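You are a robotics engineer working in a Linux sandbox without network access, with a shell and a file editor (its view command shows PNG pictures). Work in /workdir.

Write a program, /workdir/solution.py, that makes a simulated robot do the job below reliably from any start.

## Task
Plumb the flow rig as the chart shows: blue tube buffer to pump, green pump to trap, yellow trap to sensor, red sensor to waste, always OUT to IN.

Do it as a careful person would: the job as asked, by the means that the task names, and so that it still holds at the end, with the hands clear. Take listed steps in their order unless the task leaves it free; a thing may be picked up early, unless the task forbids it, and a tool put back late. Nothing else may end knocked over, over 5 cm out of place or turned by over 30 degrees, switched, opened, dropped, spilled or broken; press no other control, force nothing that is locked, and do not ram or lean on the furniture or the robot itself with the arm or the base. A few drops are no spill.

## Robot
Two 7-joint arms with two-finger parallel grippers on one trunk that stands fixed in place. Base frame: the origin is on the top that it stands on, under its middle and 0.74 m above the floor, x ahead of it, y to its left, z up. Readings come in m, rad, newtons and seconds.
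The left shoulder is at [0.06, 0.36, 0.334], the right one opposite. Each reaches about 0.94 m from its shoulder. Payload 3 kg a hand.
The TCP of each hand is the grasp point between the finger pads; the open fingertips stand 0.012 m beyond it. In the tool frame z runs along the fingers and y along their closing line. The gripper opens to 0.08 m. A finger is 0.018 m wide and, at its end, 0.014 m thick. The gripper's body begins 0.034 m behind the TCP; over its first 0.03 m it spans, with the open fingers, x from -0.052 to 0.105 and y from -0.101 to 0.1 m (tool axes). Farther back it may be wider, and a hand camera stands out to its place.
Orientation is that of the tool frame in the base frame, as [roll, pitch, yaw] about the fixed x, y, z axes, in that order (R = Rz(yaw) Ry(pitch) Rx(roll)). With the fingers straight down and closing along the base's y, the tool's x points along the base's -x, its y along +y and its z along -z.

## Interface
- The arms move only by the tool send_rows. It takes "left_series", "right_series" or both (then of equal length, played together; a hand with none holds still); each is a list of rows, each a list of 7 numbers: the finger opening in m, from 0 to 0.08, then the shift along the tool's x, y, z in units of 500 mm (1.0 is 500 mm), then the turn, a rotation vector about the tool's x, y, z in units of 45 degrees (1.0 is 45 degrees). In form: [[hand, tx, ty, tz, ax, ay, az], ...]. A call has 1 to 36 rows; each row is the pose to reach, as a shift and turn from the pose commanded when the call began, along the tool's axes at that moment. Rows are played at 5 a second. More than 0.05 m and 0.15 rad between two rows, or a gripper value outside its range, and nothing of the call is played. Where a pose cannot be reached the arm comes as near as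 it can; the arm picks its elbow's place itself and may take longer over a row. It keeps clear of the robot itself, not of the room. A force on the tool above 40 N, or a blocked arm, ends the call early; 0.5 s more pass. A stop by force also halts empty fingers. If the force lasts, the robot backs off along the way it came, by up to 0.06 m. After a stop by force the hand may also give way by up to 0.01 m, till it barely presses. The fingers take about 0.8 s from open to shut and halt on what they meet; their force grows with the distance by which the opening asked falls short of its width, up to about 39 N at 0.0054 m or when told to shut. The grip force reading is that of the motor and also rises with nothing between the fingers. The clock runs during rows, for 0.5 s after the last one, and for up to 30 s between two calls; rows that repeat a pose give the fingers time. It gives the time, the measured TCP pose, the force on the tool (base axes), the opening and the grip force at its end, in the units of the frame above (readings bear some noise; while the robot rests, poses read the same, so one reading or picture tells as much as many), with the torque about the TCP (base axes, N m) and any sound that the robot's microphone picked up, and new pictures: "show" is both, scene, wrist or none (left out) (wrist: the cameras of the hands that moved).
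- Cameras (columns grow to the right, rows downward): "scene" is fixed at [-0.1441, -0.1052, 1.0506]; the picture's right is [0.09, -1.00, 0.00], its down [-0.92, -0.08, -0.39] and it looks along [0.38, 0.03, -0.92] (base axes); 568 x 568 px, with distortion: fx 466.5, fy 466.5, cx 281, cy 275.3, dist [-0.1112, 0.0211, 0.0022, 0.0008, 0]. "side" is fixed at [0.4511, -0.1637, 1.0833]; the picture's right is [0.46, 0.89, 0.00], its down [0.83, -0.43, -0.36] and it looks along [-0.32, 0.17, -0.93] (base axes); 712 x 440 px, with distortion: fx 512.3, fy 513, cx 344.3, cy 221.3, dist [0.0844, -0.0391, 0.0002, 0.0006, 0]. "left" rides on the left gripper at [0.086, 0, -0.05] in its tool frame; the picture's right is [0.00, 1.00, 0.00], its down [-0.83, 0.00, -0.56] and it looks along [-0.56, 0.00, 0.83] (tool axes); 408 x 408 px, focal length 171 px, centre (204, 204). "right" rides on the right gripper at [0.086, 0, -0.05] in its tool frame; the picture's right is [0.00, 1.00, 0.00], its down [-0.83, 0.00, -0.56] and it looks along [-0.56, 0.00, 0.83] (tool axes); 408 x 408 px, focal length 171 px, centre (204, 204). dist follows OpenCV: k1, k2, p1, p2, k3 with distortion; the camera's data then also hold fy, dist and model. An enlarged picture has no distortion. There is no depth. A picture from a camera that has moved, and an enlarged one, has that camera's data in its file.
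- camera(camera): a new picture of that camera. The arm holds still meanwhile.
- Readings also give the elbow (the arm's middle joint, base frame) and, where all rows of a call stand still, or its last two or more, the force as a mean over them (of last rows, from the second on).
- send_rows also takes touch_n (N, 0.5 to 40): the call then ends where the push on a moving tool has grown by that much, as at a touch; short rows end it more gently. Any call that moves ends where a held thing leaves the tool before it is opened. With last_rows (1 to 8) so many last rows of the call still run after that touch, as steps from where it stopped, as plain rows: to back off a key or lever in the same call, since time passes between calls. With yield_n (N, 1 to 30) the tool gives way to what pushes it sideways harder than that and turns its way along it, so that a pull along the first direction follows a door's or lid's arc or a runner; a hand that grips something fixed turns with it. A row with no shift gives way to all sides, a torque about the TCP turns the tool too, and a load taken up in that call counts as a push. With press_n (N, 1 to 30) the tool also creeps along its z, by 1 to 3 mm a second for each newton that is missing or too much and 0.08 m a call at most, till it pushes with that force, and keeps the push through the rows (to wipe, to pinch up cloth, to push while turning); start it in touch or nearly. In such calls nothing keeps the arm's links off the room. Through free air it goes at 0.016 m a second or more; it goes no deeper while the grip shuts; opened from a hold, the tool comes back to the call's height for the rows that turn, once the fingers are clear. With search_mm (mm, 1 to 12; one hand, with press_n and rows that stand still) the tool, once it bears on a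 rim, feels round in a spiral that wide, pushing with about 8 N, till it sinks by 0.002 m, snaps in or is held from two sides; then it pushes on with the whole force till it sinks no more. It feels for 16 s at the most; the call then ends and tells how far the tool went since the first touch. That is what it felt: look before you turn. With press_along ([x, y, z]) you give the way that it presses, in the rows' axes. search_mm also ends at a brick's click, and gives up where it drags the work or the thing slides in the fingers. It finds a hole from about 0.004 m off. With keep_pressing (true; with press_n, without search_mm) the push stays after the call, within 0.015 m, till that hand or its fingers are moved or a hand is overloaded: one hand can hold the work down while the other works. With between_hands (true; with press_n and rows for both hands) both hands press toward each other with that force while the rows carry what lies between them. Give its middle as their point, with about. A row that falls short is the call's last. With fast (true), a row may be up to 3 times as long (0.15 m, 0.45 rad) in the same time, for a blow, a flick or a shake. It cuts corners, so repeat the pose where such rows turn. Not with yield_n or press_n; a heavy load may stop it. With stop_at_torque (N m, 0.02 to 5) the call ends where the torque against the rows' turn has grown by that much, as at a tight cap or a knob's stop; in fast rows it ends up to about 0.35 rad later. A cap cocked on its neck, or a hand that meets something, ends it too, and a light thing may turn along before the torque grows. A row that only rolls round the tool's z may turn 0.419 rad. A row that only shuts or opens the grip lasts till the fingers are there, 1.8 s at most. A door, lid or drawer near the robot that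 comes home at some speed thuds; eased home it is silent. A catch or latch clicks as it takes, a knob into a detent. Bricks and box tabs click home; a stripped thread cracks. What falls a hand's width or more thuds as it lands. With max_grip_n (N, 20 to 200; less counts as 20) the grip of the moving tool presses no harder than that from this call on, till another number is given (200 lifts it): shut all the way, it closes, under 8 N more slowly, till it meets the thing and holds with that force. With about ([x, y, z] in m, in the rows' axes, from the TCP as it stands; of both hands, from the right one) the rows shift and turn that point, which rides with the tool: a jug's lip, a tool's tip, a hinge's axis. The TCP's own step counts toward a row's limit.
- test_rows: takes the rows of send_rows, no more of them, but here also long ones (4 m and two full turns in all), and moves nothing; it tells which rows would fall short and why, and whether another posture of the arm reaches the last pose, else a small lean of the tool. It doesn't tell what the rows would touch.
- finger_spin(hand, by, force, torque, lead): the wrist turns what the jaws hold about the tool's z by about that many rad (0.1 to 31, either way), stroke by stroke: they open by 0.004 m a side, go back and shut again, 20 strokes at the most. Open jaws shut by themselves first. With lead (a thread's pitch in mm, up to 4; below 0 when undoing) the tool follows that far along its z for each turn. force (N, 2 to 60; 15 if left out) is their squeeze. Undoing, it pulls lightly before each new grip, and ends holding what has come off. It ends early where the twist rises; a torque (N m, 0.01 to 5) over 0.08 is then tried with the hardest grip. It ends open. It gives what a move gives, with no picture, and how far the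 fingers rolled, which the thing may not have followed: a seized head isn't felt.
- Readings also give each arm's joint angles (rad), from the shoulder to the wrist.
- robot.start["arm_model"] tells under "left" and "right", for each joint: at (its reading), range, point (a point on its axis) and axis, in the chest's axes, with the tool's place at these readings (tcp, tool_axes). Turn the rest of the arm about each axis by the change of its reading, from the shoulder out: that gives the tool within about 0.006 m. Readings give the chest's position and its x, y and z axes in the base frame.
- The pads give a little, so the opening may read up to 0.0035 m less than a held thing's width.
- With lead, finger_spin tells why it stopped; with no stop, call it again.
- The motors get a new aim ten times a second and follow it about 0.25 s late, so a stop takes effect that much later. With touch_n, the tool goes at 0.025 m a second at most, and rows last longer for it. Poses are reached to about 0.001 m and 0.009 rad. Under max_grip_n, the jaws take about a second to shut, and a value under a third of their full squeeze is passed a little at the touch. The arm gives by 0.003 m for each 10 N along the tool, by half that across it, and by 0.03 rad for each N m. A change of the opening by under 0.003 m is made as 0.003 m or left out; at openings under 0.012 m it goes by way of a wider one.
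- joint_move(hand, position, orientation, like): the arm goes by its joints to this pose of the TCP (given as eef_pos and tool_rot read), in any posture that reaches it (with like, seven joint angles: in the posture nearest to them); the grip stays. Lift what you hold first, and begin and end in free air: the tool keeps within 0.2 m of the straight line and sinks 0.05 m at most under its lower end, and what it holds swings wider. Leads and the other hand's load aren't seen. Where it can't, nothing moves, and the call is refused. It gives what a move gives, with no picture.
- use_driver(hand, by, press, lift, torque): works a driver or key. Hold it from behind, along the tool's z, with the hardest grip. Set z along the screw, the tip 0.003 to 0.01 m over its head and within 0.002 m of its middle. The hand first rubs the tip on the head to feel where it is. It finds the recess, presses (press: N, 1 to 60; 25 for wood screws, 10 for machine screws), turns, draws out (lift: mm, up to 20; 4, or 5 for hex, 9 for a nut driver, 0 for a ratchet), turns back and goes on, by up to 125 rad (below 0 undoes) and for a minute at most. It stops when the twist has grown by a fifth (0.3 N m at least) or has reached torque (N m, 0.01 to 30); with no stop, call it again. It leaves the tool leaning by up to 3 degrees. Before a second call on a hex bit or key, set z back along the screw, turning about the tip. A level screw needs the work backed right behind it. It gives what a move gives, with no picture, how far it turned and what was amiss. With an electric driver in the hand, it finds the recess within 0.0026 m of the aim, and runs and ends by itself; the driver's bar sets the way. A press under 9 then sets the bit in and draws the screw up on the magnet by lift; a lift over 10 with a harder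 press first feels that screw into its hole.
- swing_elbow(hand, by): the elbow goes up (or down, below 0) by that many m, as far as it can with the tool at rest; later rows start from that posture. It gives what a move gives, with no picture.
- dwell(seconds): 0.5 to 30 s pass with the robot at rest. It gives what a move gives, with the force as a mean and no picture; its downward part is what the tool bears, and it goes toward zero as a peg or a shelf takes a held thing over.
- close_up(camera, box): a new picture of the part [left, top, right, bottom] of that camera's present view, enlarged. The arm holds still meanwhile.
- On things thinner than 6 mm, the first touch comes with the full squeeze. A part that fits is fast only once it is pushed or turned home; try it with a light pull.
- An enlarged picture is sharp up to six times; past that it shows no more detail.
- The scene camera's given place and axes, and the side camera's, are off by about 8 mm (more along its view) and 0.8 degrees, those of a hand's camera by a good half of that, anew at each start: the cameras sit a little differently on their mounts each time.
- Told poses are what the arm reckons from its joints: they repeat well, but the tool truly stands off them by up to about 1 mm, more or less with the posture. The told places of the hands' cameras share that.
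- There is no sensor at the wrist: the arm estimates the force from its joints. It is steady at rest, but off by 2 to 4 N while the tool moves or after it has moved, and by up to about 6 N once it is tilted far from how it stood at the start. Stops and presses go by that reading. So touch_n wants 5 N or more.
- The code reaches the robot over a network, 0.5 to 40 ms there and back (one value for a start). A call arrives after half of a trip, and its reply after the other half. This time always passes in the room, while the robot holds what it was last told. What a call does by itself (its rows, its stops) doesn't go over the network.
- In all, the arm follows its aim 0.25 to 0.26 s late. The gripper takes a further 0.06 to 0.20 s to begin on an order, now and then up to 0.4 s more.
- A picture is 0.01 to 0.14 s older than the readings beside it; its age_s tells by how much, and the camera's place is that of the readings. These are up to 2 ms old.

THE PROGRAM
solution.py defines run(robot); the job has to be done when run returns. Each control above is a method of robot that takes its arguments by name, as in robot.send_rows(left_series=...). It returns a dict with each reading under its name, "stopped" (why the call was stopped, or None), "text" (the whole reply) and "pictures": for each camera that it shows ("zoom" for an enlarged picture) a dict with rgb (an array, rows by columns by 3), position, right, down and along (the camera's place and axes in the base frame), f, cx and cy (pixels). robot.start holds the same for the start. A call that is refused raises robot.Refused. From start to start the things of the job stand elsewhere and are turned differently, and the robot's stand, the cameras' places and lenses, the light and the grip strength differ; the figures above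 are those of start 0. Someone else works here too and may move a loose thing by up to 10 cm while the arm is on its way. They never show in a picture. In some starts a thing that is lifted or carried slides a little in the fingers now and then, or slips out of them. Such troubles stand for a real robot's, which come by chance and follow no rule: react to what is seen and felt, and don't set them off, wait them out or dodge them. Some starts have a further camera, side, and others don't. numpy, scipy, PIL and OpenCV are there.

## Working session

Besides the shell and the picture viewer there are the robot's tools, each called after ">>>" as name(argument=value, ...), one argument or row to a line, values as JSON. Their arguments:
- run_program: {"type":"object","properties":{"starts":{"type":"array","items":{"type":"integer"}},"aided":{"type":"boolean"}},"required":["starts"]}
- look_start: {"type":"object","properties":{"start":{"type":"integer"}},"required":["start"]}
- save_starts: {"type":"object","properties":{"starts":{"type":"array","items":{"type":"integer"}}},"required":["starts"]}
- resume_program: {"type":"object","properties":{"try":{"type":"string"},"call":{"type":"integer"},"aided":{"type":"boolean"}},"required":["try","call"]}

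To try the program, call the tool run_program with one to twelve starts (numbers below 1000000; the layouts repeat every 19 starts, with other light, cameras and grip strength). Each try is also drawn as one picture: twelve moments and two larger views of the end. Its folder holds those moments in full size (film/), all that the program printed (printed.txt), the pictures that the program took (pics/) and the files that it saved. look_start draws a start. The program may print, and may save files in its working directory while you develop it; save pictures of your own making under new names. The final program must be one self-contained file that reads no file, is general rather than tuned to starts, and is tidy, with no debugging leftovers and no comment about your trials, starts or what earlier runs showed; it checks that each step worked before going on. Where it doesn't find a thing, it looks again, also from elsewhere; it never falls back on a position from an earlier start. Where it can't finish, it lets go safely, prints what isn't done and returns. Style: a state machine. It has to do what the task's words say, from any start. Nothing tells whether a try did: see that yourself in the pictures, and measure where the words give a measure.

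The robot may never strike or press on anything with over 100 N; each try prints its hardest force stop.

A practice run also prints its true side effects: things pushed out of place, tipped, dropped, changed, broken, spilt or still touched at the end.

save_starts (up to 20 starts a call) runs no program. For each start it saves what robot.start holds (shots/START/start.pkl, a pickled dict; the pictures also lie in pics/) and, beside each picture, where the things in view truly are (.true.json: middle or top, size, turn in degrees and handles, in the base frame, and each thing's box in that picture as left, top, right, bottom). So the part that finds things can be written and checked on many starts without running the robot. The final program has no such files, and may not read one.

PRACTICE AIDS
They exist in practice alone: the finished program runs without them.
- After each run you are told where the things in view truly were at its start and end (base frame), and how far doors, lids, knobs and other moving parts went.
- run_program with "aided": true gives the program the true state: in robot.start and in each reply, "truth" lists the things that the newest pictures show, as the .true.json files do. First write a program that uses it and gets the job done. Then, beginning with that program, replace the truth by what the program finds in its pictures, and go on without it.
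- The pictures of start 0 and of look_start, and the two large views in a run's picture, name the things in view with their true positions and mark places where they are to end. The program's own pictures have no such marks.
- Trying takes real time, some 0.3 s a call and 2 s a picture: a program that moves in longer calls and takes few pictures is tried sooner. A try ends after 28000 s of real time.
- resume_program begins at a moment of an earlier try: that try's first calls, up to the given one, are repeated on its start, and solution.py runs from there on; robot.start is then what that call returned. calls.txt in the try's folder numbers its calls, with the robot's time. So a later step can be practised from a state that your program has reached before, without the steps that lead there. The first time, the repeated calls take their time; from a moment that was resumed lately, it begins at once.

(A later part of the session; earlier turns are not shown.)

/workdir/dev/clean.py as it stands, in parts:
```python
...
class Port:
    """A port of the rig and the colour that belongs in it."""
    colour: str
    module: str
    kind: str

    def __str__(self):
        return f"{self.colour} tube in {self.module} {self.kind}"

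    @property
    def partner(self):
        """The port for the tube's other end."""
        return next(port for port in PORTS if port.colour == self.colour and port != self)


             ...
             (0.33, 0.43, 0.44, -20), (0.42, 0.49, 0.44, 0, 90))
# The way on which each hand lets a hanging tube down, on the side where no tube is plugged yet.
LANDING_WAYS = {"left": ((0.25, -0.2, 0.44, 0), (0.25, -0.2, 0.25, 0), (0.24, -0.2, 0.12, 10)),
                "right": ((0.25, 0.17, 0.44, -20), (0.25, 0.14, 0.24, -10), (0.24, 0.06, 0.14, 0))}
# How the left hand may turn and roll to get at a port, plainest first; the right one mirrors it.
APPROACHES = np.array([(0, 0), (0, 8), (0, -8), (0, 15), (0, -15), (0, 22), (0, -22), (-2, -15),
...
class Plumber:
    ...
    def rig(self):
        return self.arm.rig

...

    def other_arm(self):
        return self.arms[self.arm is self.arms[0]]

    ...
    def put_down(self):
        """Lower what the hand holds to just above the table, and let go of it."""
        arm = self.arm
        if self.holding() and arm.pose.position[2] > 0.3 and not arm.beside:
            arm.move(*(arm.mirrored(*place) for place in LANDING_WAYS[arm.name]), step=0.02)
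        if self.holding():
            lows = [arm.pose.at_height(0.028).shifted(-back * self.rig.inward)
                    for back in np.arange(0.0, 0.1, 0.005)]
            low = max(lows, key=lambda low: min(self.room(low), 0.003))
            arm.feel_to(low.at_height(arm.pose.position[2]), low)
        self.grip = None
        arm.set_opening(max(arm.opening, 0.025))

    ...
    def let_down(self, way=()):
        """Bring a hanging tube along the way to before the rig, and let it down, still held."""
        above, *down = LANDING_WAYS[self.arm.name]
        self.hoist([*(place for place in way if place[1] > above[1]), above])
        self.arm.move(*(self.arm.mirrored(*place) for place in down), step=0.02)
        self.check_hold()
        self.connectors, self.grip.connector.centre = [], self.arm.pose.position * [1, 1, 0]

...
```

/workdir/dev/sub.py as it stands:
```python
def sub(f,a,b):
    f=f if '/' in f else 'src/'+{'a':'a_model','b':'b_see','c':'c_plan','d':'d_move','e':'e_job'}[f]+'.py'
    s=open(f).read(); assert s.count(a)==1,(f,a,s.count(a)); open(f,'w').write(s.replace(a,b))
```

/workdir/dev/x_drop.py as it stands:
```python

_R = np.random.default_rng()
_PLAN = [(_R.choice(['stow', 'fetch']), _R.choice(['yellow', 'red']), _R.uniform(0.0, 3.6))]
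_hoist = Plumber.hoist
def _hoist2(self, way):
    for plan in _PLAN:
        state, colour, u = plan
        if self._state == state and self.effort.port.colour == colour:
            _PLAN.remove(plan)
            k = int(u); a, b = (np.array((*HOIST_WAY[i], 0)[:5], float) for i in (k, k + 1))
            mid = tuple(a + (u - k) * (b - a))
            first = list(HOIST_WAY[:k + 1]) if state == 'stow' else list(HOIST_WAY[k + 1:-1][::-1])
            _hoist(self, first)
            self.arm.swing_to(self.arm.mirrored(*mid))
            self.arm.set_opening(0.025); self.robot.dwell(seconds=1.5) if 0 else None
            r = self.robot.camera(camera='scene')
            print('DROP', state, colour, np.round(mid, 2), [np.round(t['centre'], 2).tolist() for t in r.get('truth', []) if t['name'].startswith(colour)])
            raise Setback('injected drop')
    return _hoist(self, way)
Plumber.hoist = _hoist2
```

>>> run_program(
  starts=[4009,4010,4011,4012,4013,4014,4015,4016,4017,4018,4019,4020],
  aided=true,
)

```text
start 4009: the program ran to its end; ended at 825 s after 542 calls; force stops 0; side effects: none; picture: runs/070_start4009/film.png
truly, at the start (base frame, m): yellow tube middle [0.148, 0.188, 0.003]; yellow connector middle [0.249, 0.223, 0.007], turned -84.0 degrees; yellow connector middle [0.254, 0.173, 0.007], turned -84.0 degrees; red tube middle [0.149, 0.017, 0.003]; red connector middle [0.247, 0.064, 0.007], turned -75.0 degrees; red connector middle [0.253, 0.018, 0.007], turned -75.0 degrees; blue tube middle [0.14, -0.062, 0.003]; blue connector middle [0.248, -0.047, 0.007], turned -92.0 degrees; blue connector middle [0.239, -0.093, 0.007], turned -94.0 degrees; green tube middle [0.035, -0.101, 0.004]; green connector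 middle [0.134, -0.059, 0.007], turned -80.0 degrees; green connector middle [0.141, -0.112, 0.007], turned -82.0 degrees; plumbing chart middle [0.519, 0.045, 0.133], turned -86.0 degrees
truly, at the end (base frame, m): yellow tube middle [0.175, -0.056, 0.025]; yellow connector middle [0.269, 0.026, 0.047], turned -90.0 degrees; yellow connector middle [0.269, -0.138, 0.047], turned -91.0 degrees; red tube middle [0.18, -0.125, 0.024]; red connector middle [0.269, -0.026, 0.047], turned -90.0 degrees; red connector middle [0.269, -0.224, 0.047], turned -91.0 degrees; blue tube middle [0.171, 0.187, 0.023]; blue connector middle [0.269, 0.224, 0.047], turned -90.0 degrees; blue connector middle [0.269, 0.138, 0.047], turned -90.0 degrees; green tube middle [0.176, -0.003, 0.026]; green connector middle [0.269, 0.086, 0.047], turned -90.0 degrees; green connector middle [0.269, -0.086, 0.047], turned -90.0 degrees
All four tubes are plugged in.
0:svtLsvtP 1:svtP 2:svtP 3:svtLsvtP 4:svtSsvtFP 5:svtP 6:svtLsvtLsvtPI 7:svtSsvtFP

start 4010: the program ran to its end; ended at 742 s after 472 calls; force stops 0; side effects: none; picture: runs/070_start4010/film.png
truly, at the start (base frame, m): yellow tube middle [0.069, 0.117, 0.004]; yellow connector middle [0.142, 0.193, 0.007], turned -60.0 degrees; yellow connector middle [0.17, 0.155, 0.007], turned -57.0 degrees; red tube middle [0.132, 0.077, 0.003]; red connector middle [0.232, 0.041, 0.007], turned -123.0 degrees; red connector middle [0.204, -0.001, 0.007], turned -123.0 degrees; blue tube middle [0.156, -0.051, 0.003]; blue connector middle [0.26, -0.076, 0.007], turned -117.0 degrees; blue connector middle [0.237, -0.121, 0.007], turned -117.0 degrees; green tube middle [0.113, -0.227, 0.003]; green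 connector middle [0.215, -0.199, 0.007], turned -88.0 degrees; green connector middle [0.217, -0.249, 0.007], turned -88.0 degrees; plumbing chart middle [0.517, -0.031, 0.133], turned -88.0 degrees
truly, at the end (base frame, m): yellow tube middle [0.175, -0.056, 0.025]; yellow connector middle [0.269, 0.026, 0.047], turned -90.0 degrees; yellow connector middle [0.269, -0.138, 0.047], turned -91.0 degrees; red tube middle [0.18, -0.125, 0.025]; red connector middle [0.269, -0.026, 0.047], turned -90.0 degrees; red connector middle [0.269, -0.224, 0.047], turned -90.0 degrees; blue tube middle [0.171, 0.177, 0.023]; blue connector middle [0.269, 0.224, 0.047], turned -90.0 degrees; blue connector middle [0.269, 0.138, 0.047], turned -89.0 degrees; green tube middle [0.177, -0.003, 0.023]; green connector middle [0.269, 0.086, 0.047], turned -90.0 degrees; green connector middle [0.269, -0.086, 0.047], turned -90.0 degrees
All four tubes are plugged in.
0:svtP 1:svtP 2:svtP 3:svtLsvtP 4:svtSsvtFP 5:svtP 6:svtLsvtPI 7:svtSsvtFP

start 4011: the program ran to its end; ended at 909 s after 646 calls; force stops 0; side effects: none; picture: runs/070_start4011/film.png
truly, at the start (base frame, m): yellow tube middle [0.024, 0.2, 0.003]; yellow connector middle [0.131, 0.192, 0.007], turned -108.0 degrees; yellow connector middle [0.115, 0.145, 0.007], turned -108.0 degrees; red tube middle [0.125, 0.006, 0.005]; red connector middle [0.214, 0.067, 0.007], turned -71.0 degrees; red connector middle [0.231, 0.014, 0.007], turned -70.0 degrees; blue tube middle [0.137, 0.01, 0.004]; blue connector middle [0.238, -0.027, 0.006], turned -124.0 degrees; blue connector middle [0.209, -0.068, 0.006], turned -123.0 degrees; green tube middle [0.059, -0.181, 0.003]; green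 connector middle [0.162, -0.155, 0.007], turned -90.0 degrees; green connector middle [0.163, -0.205, 0.007], turned -90.0 degrees; plumbing chart middle [0.522, -0.006, 0.133], turned -88.0 degrees
truly, at the end (base frame, m): yellow tube middle [0.175, -0.056, 0.025]; yellow connector middle [0.269, 0.026, 0.047], turned -90.0 degrees; yellow connector middle [0.269, -0.138, 0.047], turned -90.0 degrees; red tube middle [0.182, -0.122, 0.024]; red connector middle [0.269, -0.224, 0.047], turned 90.0 degrees; red connector middle [0.269, -0.026, 0.047], turned 90.0 degrees; blue tube middle [0.193, 0.187, 0.027]; blue connector middle [0.269, 0.224, 0.047], turned 90.0 degrees; blue connector middle [0.269, 0.138, 0.047], turned -90.0 degrees; green tube middle [0.176, -0.002, 0.027]; green connector middle [0.269, 0.086, 0.047], turned -90.0 degrees; green connector middle [0.269, -0.086, 0.047], turned -90.0 degrees
All four tubes are plugged in.
0:svsvsvsvsvsvsvtFLsvtP 1:svtP 2:svtP 3:svtLvtP 4:svtSsvtFP 5:svtP 6:svtLsvtLsvtPI 7:svtSsvtsvtFLvtP

start 4012: the program ran to its end; ended at 942 s after 679 calls; force stops 0; side effects: none; picture: runs/070_start4012/film.png
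truly, at the start (base frame, m): yellow tube middle [0.054, 0.146, 0.005]; yellow connector middle [0.151, 0.167, 0.007], turned -99.0 degrees; yellow connector middle [0.164, 0.122, 0.007], turned -92.0 degrees; red tube middle [0.124, 0.156, 0.003]; red connector middle [0.218, 0.208, 0.007], turned -74.0 degrees; red connector middle [0.23, 0.159, 0.007], turned -75.0 degrees; blue tube middle [0.139, -0.094, 0.003]; blue connector middle [0.225, -0.03, 0.007], turned -67.0 degrees; blue connector middle [0.244, -0.076, 0.007], turned -67.0 degrees; green tube middle [0.085, -0.156, 0.004]; green connector middle [0.17, -0.092, 0.007], turned -67.0 degrees; green connector middle [0.19, -0.138, 0.007], turned -66.0 degrees; plumbing chart middle [0.511, 0.031, 0.133], turned -93.0 degrees
truly, at the end (base frame, m): yellow tube middle [0.175, -0.005, 0.024]; yellow connector middle [0.269, 0.076, 0.047], turned -90.0 degrees; yellow connector middle [0.269, -0.088, 0.047], turned -90.0 degrees; red tube middle [0.179, -0.074, 0.026]; red connector middle [0.269, 0.024, 0.047], turned -89.0 degrees; red connector middle [0.269, -0.174, 0.047], turned -90.0 degrees; blue tube middle [0.171, 0.235, 0.022]; blue connector middle [0.269, 0.274, 0.047], turned -89.0 degrees; blue connector middle [0.269, 0.188, 0.047], turned -90.0 degrees; green tube middle [0.175, 0.046, 0.027]; green connector middle [0.269, 0.136, 0.047], turned -90.0 degrees; green connector middle [0.269, -0.036, 0.047], turned -90.0 degrees
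All four tubes are plugged in.
0:svtLsvtP 1:svtP 2:svsvtP 3:svtLvtPLvtP 4:svtSsvtFP 5:svtP 6:svtLsvtLsvtPLsvtPI 7:svtSsvtFP

start 4013: the program ran to its end; ended at 782 s after 510 calls; force stops 0; side effects: none; picture: runs/070_start4013/film.png
truly, at the start (base frame, m): yellow tube middle [0.156, 0.175, 0.003]; yellow connector middle [0.259, 0.204, 0.007], turned -88.0 degrees; yellow connector middle [0.261, 0.154, 0.007], turned -88.0 degrees; red tube middle [0.122, -0.02, 0.003]; red connector middle [0.193, 0.059, 0.007], turned -55.0 degrees; red connector middle [0.221, 0.018, 0.007], turned -55.0 degrees; blue tube middle [0.071, -0.113, 0.003]; blue connector middle [0.17, -0.073, 0.007], turned -81.0 degrees; blue connector middle [0.177, -0.122, 0.007], turned -81.0 degrees; green tube middle [0.066, -0.188, 0.003]; green connector middle [0.17, -0.166, 0.007], turned -92.0 degrees; green connector middle [0.169, -0.216, 0.007], turned -92.0 degrees; plumbing chart middle [0.52, 0.038, 0.133], turned -90.0 degrees
truly, at the end (base frame, m): yellow tube middle [0.175, -0.056, 0.026]; yellow connector middle [0.269, 0.026, 0.047], turned -90.0 degrees; yellow connector middle [0.269, -0.138, 0.047], turned -90.0 degrees; red tube middle [0.18, -0.125, 0.024]; red connector middle [0.268, -0.026, 0.046], turned -91.0 degrees; red connector middle [0.269, -0.224, 0.047], turned -90.0 degrees; blue tube middle [0.171, 0.185, 0.022]; blue connector middle [0.269, 0.224, 0.047], turned -89.0 degrees; blue connector middle [0.269, 0.138, 0.047], turned -90.0 degrees; green tube middle [0.178, -0.003, 0.023]; green connector middle [0.269, 0.086, 0.047], turned -90.0 degrees; green connector middle [0.269, -0.086, 0.047], turned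 -90.0 degrees
All four tubes are plugged in.
0:svtP 1:svtPRI 2:svtP 3:svtLsvtP 4:svtSsvtFP 5:svtP 6:svtPLvtPI 7:svtSsvtFP

start 4014: the program ran to its end; ended at 715 s after 501 calls; force stops 0; side effects: none; picture: runs/070_start4014/film.png
truly, at the start (base frame, m): yellow tube middle [0.088, 0.118, 0.004]; yellow connector middle [0.179, 0.173, 0.007], turned -73.0 degrees; yellow connector middle [0.195, 0.126, 0.007], turned -73.0 degrees; red tube middle [0.162, 0.117, 0.003]; red connector middle [0.242, 0.188, 0.007], turned -62.0 degrees; red connector middle [0.265, 0.143, 0.007], turned -62.0 degrees; blue tube middle [0.111, -0.078, 0.003]; blue connector middle [0.216, -0.059, 0.007], turned -94.0 degrees; blue connector middle [0.213, -0.109, 0.007], turned -94.0 degrees; green tube middle [0.058, -0.185, 0.003]; green connector middle [0.145, -0.123, 0.007], turned -68.0 degrees; green connector middle [0.164, -0.169, 0.007], turned -68.0 degrees; plumbing chart middle [0.532, -0.051, 0.133], turned -91.0 degrees
truly, at the end (base frame, m): yellow tube middle [0.175, -0.056, 0.025]; yellow connector middle [0.269, 0.026, 0.047], turned -91.0 degrees; yellow connector middle [0.269, -0.138, 0.047], turned -90.0 degrees; red tube middle [0.18, -0.124, 0.023]; red connector middle [0.269, -0.026, 0.047], turned -91.0 degrees; red connector middle [0.269, -0.224, 0.047], turned -90.0 degrees; blue tube middle [0.171, 0.184, 0.022]; blue connector middle [0.269, 0.224, 0.047], turned -90.0 degrees; blue connector middle [0.269, 0.138, 0.047], turned -90.0 degrees; green tube middle [0.176, -0.001, 0.027]; green connector middle [0.269, 0.086, 0.047], turned -90.0 degrees; green connector middle [0.269, -0.086, 0.047],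 turned -90.0 degrees
All four tubes are plugged in.
0:svtLsvtP 1:svtP 2:svtP 3:svtLvtP 4:svtSsvtFP 5:svtP 6:svtLvtPI 7:svtSsvtFP

start 4015: the program ran to its end; ended at 708 s after 477 calls; force stops 0; side effects: none; picture: runs/070_start4015/film.png
truly, at the start (base frame, m): yellow tube middle [0.084, 0.117, 0.004]; yellow connector middle [0.157, 0.195, 0.007], turned -57.0 degrees; yellow connector middle [0.185, 0.154, 0.007], turned -59.0 degrees; red tube middle [0.101, 0.074, 0.004]; red connector middle [0.216, 0.074, 0.007], turned -99.0 degrees; red connector middle [0.187, 0.024, 0.007], turned -99.0 degrees; blue tube middle [0.076, -0.106, 0.003]; blue connector middle [0.179, -0.079, 0.007], turned -89.0 degrees; blue connector middle [0.18, -0.129, 0.007], turned -89.0 degrees; green tube middle [0.146, -0.151, 0.003]; green connector middle [0.255, -0.138, 0.007], turned -124.0 degrees; green connector middle [0.228, -0.179, 0.007], turned -124.0 degrees; plumbing chart middle [0.519, 0.09, 0.133], turned -94.0 degrees
truly, at the end (base frame, m): yellow tube middle [0.178, -0.069, 0.024]; yellow connector middle [0.269, 0.026, 0.047], turned -90.0 degrees; yellow connector middle [0.269, -0.138, 0.047], turned -90.0 degrees; red tube middle [0.195, -0.135, 0.028]; red connector middle [0.269, -0.026, 0.047], turned -90.0 degrees; red connector middle [0.269, -0.224, 0.047], turned -90.0 degrees; blue tube middle [0.171, 0.185, 0.022]; blue connector middle [0.269, 0.224, 0.047], turned -90.0 degrees; blue connector middle [0.269, 0.138, 0.047], turned -90.0 degrees; green tube middle [0.184, -0.021, 0.027]; green connector middle [0.269, 0.086, 0.047], turned -90.0 degrees; green connector middle [0.269, -0.086, 0.047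], turned -90.0 degrees
All four tubes are plugged in.
0:svtP 1:svtLsvtP 2:svtLvtP 3:svtP 4:svtSsvtFP 5:svtP 6:svtPI 7:svtSsvtFP

start 4016: the program ran to its end; ended at 779 s after 525 calls; force stops 0; side effects: none; picture: runs/070_start4016/film.png
truly, at the start (base frame, m): yellow tube middle [0.083, 0.178, 0.003]; yellow connector middle [0.189, 0.176, 0.007], turned -105.0 degrees; yellow connector middle [0.177, 0.128, 0.007], turned -105.0 degrees; red tube middle [0.061, 0.094, 0.003]; red connector middle [0.167, 0.081, 0.007], turned -110.0 degrees; red connector middle [0.149, 0.035, 0.007], turned -111.0 degrees; blue tube middle [0.135, 0.02, 0.003]; blue connector middle [0.239, 0.041, 0.007], turned -92.0 degrees; blue connector middle [0.237, -0.009, 0.007], turned -92.0 degrees; green tube middle [0.131, -0.12, 0.003]; green connector middle [0.228, -0.165, 0.007], turned -128.0 degrees; green connector middle [0.197, -0.204, 0.007], turned -128.0 degrees; plumbing chart middle [0.513, 0.035, 0.133], turned -92.0 degrees
truly, at the end (base frame, m): yellow tube middle [0.175, -0.056, 0.025]; yellow connector middle [0.269, 0.026, 0.047], turned -90.0 degrees; yellow connector middle [0.269, -0.138, 0.047], turned -90.0 degrees; red tube middle [0.18, -0.126, 0.024]; red connector middle [0.269, -0.026, 0.047], turned -90.0 degrees; red connector middle [0.269, -0.224, 0.047], turned -90.0 degrees; blue tube middle [0.171, 0.183, 0.023]; blue connector middle [0.269, 0.224, 0.048], turned -88.0 degrees; blue connector middle [0.269, 0.138, 0.047], turned -89.0 degrees; green tube middle [0.176, 0.0, 0.026]; green connector middle [0.269, 0.086, 0.047], turned -90.0 degrees; green connector middle [0.269, -0.086, 0.047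], turned -90.0 degrees
All four tubes are plugged in.
0:svtLvtP 1:svtP 2:svtP 3:svtLsvtP 4:svtSsvtFP 5:svtLsvtPR 6:svtPIRI 7:svtSsvtFP

start 4017: the program ran to its end; ended at 722 s after 490 calls; force stops 0; side effects: none; picture: runs/070_start4017/film.png
truly, at the start (base frame, m): yellow tube middle [-0.003, 0.181, 0.003]; yellow connector middle [0.104, 0.18, 0.007], turned -104.0 degrees; yellow connector middle [0.092, 0.131, 0.007], turned -104.0 degrees; red tube middle [0.118, 0.076, 0.003]; red connector middle [0.217, 0.116, 0.007], turned -82.0 degrees; red connector middle [0.225, 0.067, 0.007], turned -82.0 degrees; blue tube middle [0.156, 0.001, 0.003]; blue connector middle [0.262, -0.002, 0.007], turned -105.0 degrees; blue connector middle [0.249, -0.051, 0.007], turned -105.0 degrees; green tube middle [0.052, -0.141, 0.003]; green connector middle [0.159, -0.136, 0.007], turned -101.0 degrees; green connector middle [0.149, -0.185, 0.007], turned -101.0 degrees; plumbing chart middle [0.516, -0.032, 0.133], turned -93.0 degrees
truly, at the end (base frame, m): yellow tube middle [0.175, -0.056, 0.025]; yellow connector middle [0.269, 0.026, 0.047], turned -90.0 degrees; yellow connector middle [0.269, -0.138, 0.047], turned -90.0 degrees; red tube middle [0.18, -0.125, 0.024]; red connector middle [0.269, -0.026, 0.047], turned -90.0 degrees; red connector middle [0.269, -0.224, 0.047], turned -90.0 degrees; blue tube middle [0.172, 0.177, 0.023]; blue connector middle [0.269, 0.224, 0.047], turned -90.0 degrees; blue connector middle [0.269, 0.138, 0.047], turned -89.0 degrees; green tube middle [0.176, -0.002, 0.025]; green connector middle [0.269, 0.086, 0.047], turned -90.0 degrees; green connector middle [0.269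, -0.086, 0.047], turned -90.0 degrees
All four tubes are plugged in.
0:svtP 1:svtP 2:svtP 3:svtLvtP 4:svtSsvtFP 5:svtP 6:svsvsvtLsvtPI 7:svtSsvtFP

start 4018: the program ran to its end; ended at 805 s after 541 calls; force stops 0; side effects: none; picture: runs/070_start4018/film.png
truly, at the start (base frame, m): yellow tube middle [0.021, 0.147, 0.005]; yellow connector middle [0.126, 0.165, 0.007], turned -95.0 degrees; yellow connector middle [0.124, 0.117, 0.007], turned -92.0 degrees; red tube middle [0.106, 0.124, 0.003]; red connector middle [0.203, 0.08, 0.007], turned -128.0 degrees; red connector middle [0.172, 0.04, 0.007], turned -128.0 degrees; blue tube middle [0.121, -0.099, 0.003]; blue connector middle [0.195, -0.022, 0.007], turned -57.0 degrees; blue connector middle [0.222, -0.064, 0.007], turned -57.0 degrees; green tube middle [0.078, -0.202, 0.003]; green connector middle [0.185, -0.195, 0.007], turned -100.0 degrees; green connector middle [0.176, -0.244, 0.007], turned -100.0 degrees; plumbing chart middle [0.522, -0.015, 0.133], turned -89.0 degrees
truly, at the end (base frame, m): yellow tube middle [0.175, -0.055, 0.025]; yellow connector middle [0.269, 0.026, 0.047], turned -90.0 degrees; yellow connector middle [0.269, -0.138, 0.047], turned -90.0 degrees; red tube middle [0.18, -0.124, 0.024]; red connector middle [0.269, -0.026, 0.047], turned -90.0 degrees; red connector middle [0.269, -0.224, 0.047], turned -90.0 degrees; blue tube middle [0.171, 0.184, 0.022]; blue connector middle [0.269, 0.224, 0.047], turned -90.0 degrees; blue connector middle [0.269, 0.138, 0.046], turned -90.0 degrees; green tube middle [0.177, -0.002, 0.024]; green connector middle [0.269, 0.086, 0.047], turned -90.0 degrees; green connector middle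 [0.269, -0.086, 0.047], turned -90.0 degrees
All four tubes are plugged in.
0:svtLvtP 1:svtP 2:svtP 3:svtP 4:svtSsvtFP 5:svtP 6:svtLsvtPIRI 7:svtSsvtFLsvtLsvtP

start 4019: the program ran to its end; ended at 710 s after 474 calls; force stops 0; side effects: none; picture: runs/070_start4019/film.png
truly, at the start (base frame, m): yellow tube middle [0.155, 0.105, 0.003]; yellow connector middle [0.225, 0.185, 0.007], turned -56.0 degrees; yellow connector middle [0.255, 0.145, 0.007], turned -55.0 degrees; red tube middle [0.072, 0.091, 0.005]; red connector middle [0.177, 0.071, 0.007], turned -110.0 degrees; red connector middle [0.165, 0.057, 0.007], turned -97.0 degrees; blue tube middle [0.123, -0.019, 0.003]; blue connector middle [0.221, -0.057, 0.007], turned -122.0 degrees; blue connector middle [0.195, -0.099, 0.007], turned -127.0 degrees; green tube middle [0.141, -0.197, 0.003]; green connector middle [0.248, -0.203, 0.007], turned -106.0 degrees; green connector middle [0.234, -0.251, 0.007], turned -106.0 degrees; plumbing chart middle [0.514, 0.004, 0.133], turned -90.0 degrees
truly, at the end (base frame, m): yellow tube middle [0.175, -0.056, 0.025]; yellow connector middle [0.269, 0.026, 0.047], turned -90.0 degrees; yellow connector middle [0.269, -0.138, 0.047], turned -90.0 degrees; red tube middle [0.18, -0.125, 0.024]; red connector middle [0.269, -0.026, 0.047], turned -90.0 degrees; red connector middle [0.269, -0.224, 0.047], turned -90.0 degrees; blue tube middle [0.171, 0.183, 0.022]; blue connector middle [0.269, 0.224, 0.047], turned -90.0 degrees; blue connector middle [0.269, 0.138, 0.047], turned -90.0 degrees; green tube middle [0.179, -0.007, 0.023]; green connector middle [0.269, 0.086, 0.047], turned -90.0 degrees; green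 connector middle [0.269, -0.086, 0.047], turned -90.0 degrees
All four tubes are plugged in.
0:svtLsvtP 1:svtP 2:svtP 3:svtLsvtP 4:svtSsvtFP 5:svtP 6:svtPI 7:svtSsvtFP

start 4020: the program ran to its end; ended at 864 s after 564 calls; force stops 0; side effects: none; picture: runs/070_start4020/film.png
truly, at the start (base frame, m): yellow tube middle [0.096, 0.152, 0.005]; yellow connector middle [0.165, 0.233, 0.007], turned -54.0 degrees; yellow connector middle [0.194, 0.194, 0.007], turned -53.0 degrees; red tube middle [0.105, 0.141, 0.005]; red connector middle [0.204, 0.102, 0.007], turned -126.0 degrees; red connector middle [0.174, 0.059, 0.007], turned -125.0 degrees; blue tube middle [0.058, -0.087, 0.004]; blue connector middle [0.14, -0.018, 0.007], turned -63.0 degrees; blue connector middle [0.162, -0.063, 0.007], turned -63.0 degrees; green tube middle [0.14, -0.117, 0.003]; green connector middle [0.246, -0.13, 0.007], turned -110.0 degrees; green connector middle [0.229, -0.177, 0.007], turned -110.0 degrees; plumbing chart middle [0.508, -0.004, 0.133], turned -91.0 degrees
truly, at the end (base frame, m): yellow tube middle [0.176, -0.063, 0.024]; yellow connector middle [0.269, 0.026, 0.047], turned -90.0 degrees; yellow connector middle [0.269, -0.138, 0.047], turned -90.0 degrees; red tube middle [0.179, -0.122, 0.026]; red connector middle [0.269, -0.026, 0.047], turned -90.0 degrees; red connector middle [0.269, -0.224, 0.047], turned -91.0 degrees; blue tube middle [0.17, 0.185, 0.023]; blue connector middle [0.269, 0.224, 0.047], turned -90.0 degrees; blue connector middle [0.269, 0.138, 0.047], turned -90.0 degrees; green tube middle [0.175, -0.002, 0.028]; green connector middle [0.269, 0.086, 0.047], turned -89.0 degrees;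 green connector middle [0.269, -0.086, 0.047], turned -90.0 degrees
All four tubes are plugged in.
0:svtLvtP 1:svtP 2:svtP 3:svtLvtLsvtP 4:svtSsvtFP 5:svtsvtLsvtP 6:svtPI 7:svtSsvtFLvtP
```

```bash
cd /workdir && python3 - <<'EOF'
exec(open('dev/sub.py').read())
sub('e', '''# The way on which each hand lets a hanging tube down, on the side where no tube is plugged yet.
LANDING_WAYS = {"left": ((0.25, -0.2, 0.44, 0), (0.25, -0.2, 0.25, 0), (0.24, -0.2, 0.12, 10)),
                "right": ((0.25, 0.17, 0.44, -20), (0.25, 0.14, 0.24, -10), (0.24, 0.06, 0.14, 0))}
''', '''# The way (distance from the panel, y, z, tilt) on which each hand lets a hanging tube down, on
# the side where no tube is plugged yet.
LANDING_WAYS = {"left": ((0.03, -0.2, 0.44, 0), (0.03, -0.2, 0.25, 0), (0.04, -0.2, 0.12, 10)),
                "right": ((0.03, 0.17, 0.44, -20), (0.03, 0.14, 0.24, -10), (0.04, 0.06, 0.14, 0))}
''')
sub('e', '''    def other_arm(self):''', '''    @property
    def landing_way(self):
        return [(self.rig.origin[0] - gap, *rest) for gap, *rest in LANDING_WAYS[self.arm.name]]

    def other_arm(self):''')
sub('e', "for place in LANDING_WAYS[arm.name]), step=0.02)", "for place in self.landing_way), step=0.02)")
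sub('e', "above, *down = LANDING_WAYS[self.arm.name]", "above, *down = self.landing_way")
EOF
sed -n 73,98p src/b_see.py; sh dev/build.sh; cat dev/x_drop.py >> solution.py; python3 -m py_compile solution.py; awk 'length>100' dev/clean.py
```

```text
def find_rig(view):
    """The rig's rough place, by the light and dark pattern of its front; None if it isn't seen."""
    grey = cv2.GaussianBlur(view.grey, (0, 0), 1.0)
    middles = np.array([Rig.module_y(module) for module in MODULES])
    across = (middles[:, None] + MODULE_WIDTH * np.array([-0.42, 0.0, 0.42])).ravel()
    ends = (middles[0] + MODULE_WIDTH / 2 + 0.012) * np.array([1, -1])
    groups = [(1.0, grid([0.0], across, [0.058])), (1.0, grid([0.007], across, [MODULE_HEIGHT])),
              (1.0, grid([0.0], middles, [0.02, 0.035])), (0.4, grid([0.0], across, [BAND_HEIGHT])),
              (0.3, grid([0.0], middles[1:] + MODULE_PITCH / 2, [0.04, 0.06, 0.08])),
              (0.5, grid([0.0], [Rig.port_y(port) for port in PORTS], [PORT_HEIGHT])),
              (0.6, grid([0.0], ends, [0.04, 0.06, 0.08])), (0.6, grid([-0.01], middles, [0.0]))]
    points = np.concatenate([group.reshape(-1, 3) for _, group in groups])
    light = np.concatenate([np.full(group.size // 3, value) for value, group in groups])
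    light = unit(light - light.mean())
    places = grid(np.arange(0.18, 0.42, 0.003), np.arange(-0.18, 0.18, 0.004), [0.0])
    places = places.reshape(-1, 1, 3)
    best, found = 0.6, None
    for yaw in np.arange(-20.0, 20.1, 1.0):
        seen = view.sample(grey, places + points @ attitude(yaw).T, float(grey.mean()))
        seen -= seen.mean(axis=1, keepdims=True)
        score = seen @ light / (np.linalg.norm(seen, axis=1) + 0.02)
        if score.max() > best:
            best, found = score.max(), Rig(*places[score.argmax(), 0], yaw)
    return found


2041 solution.py
```

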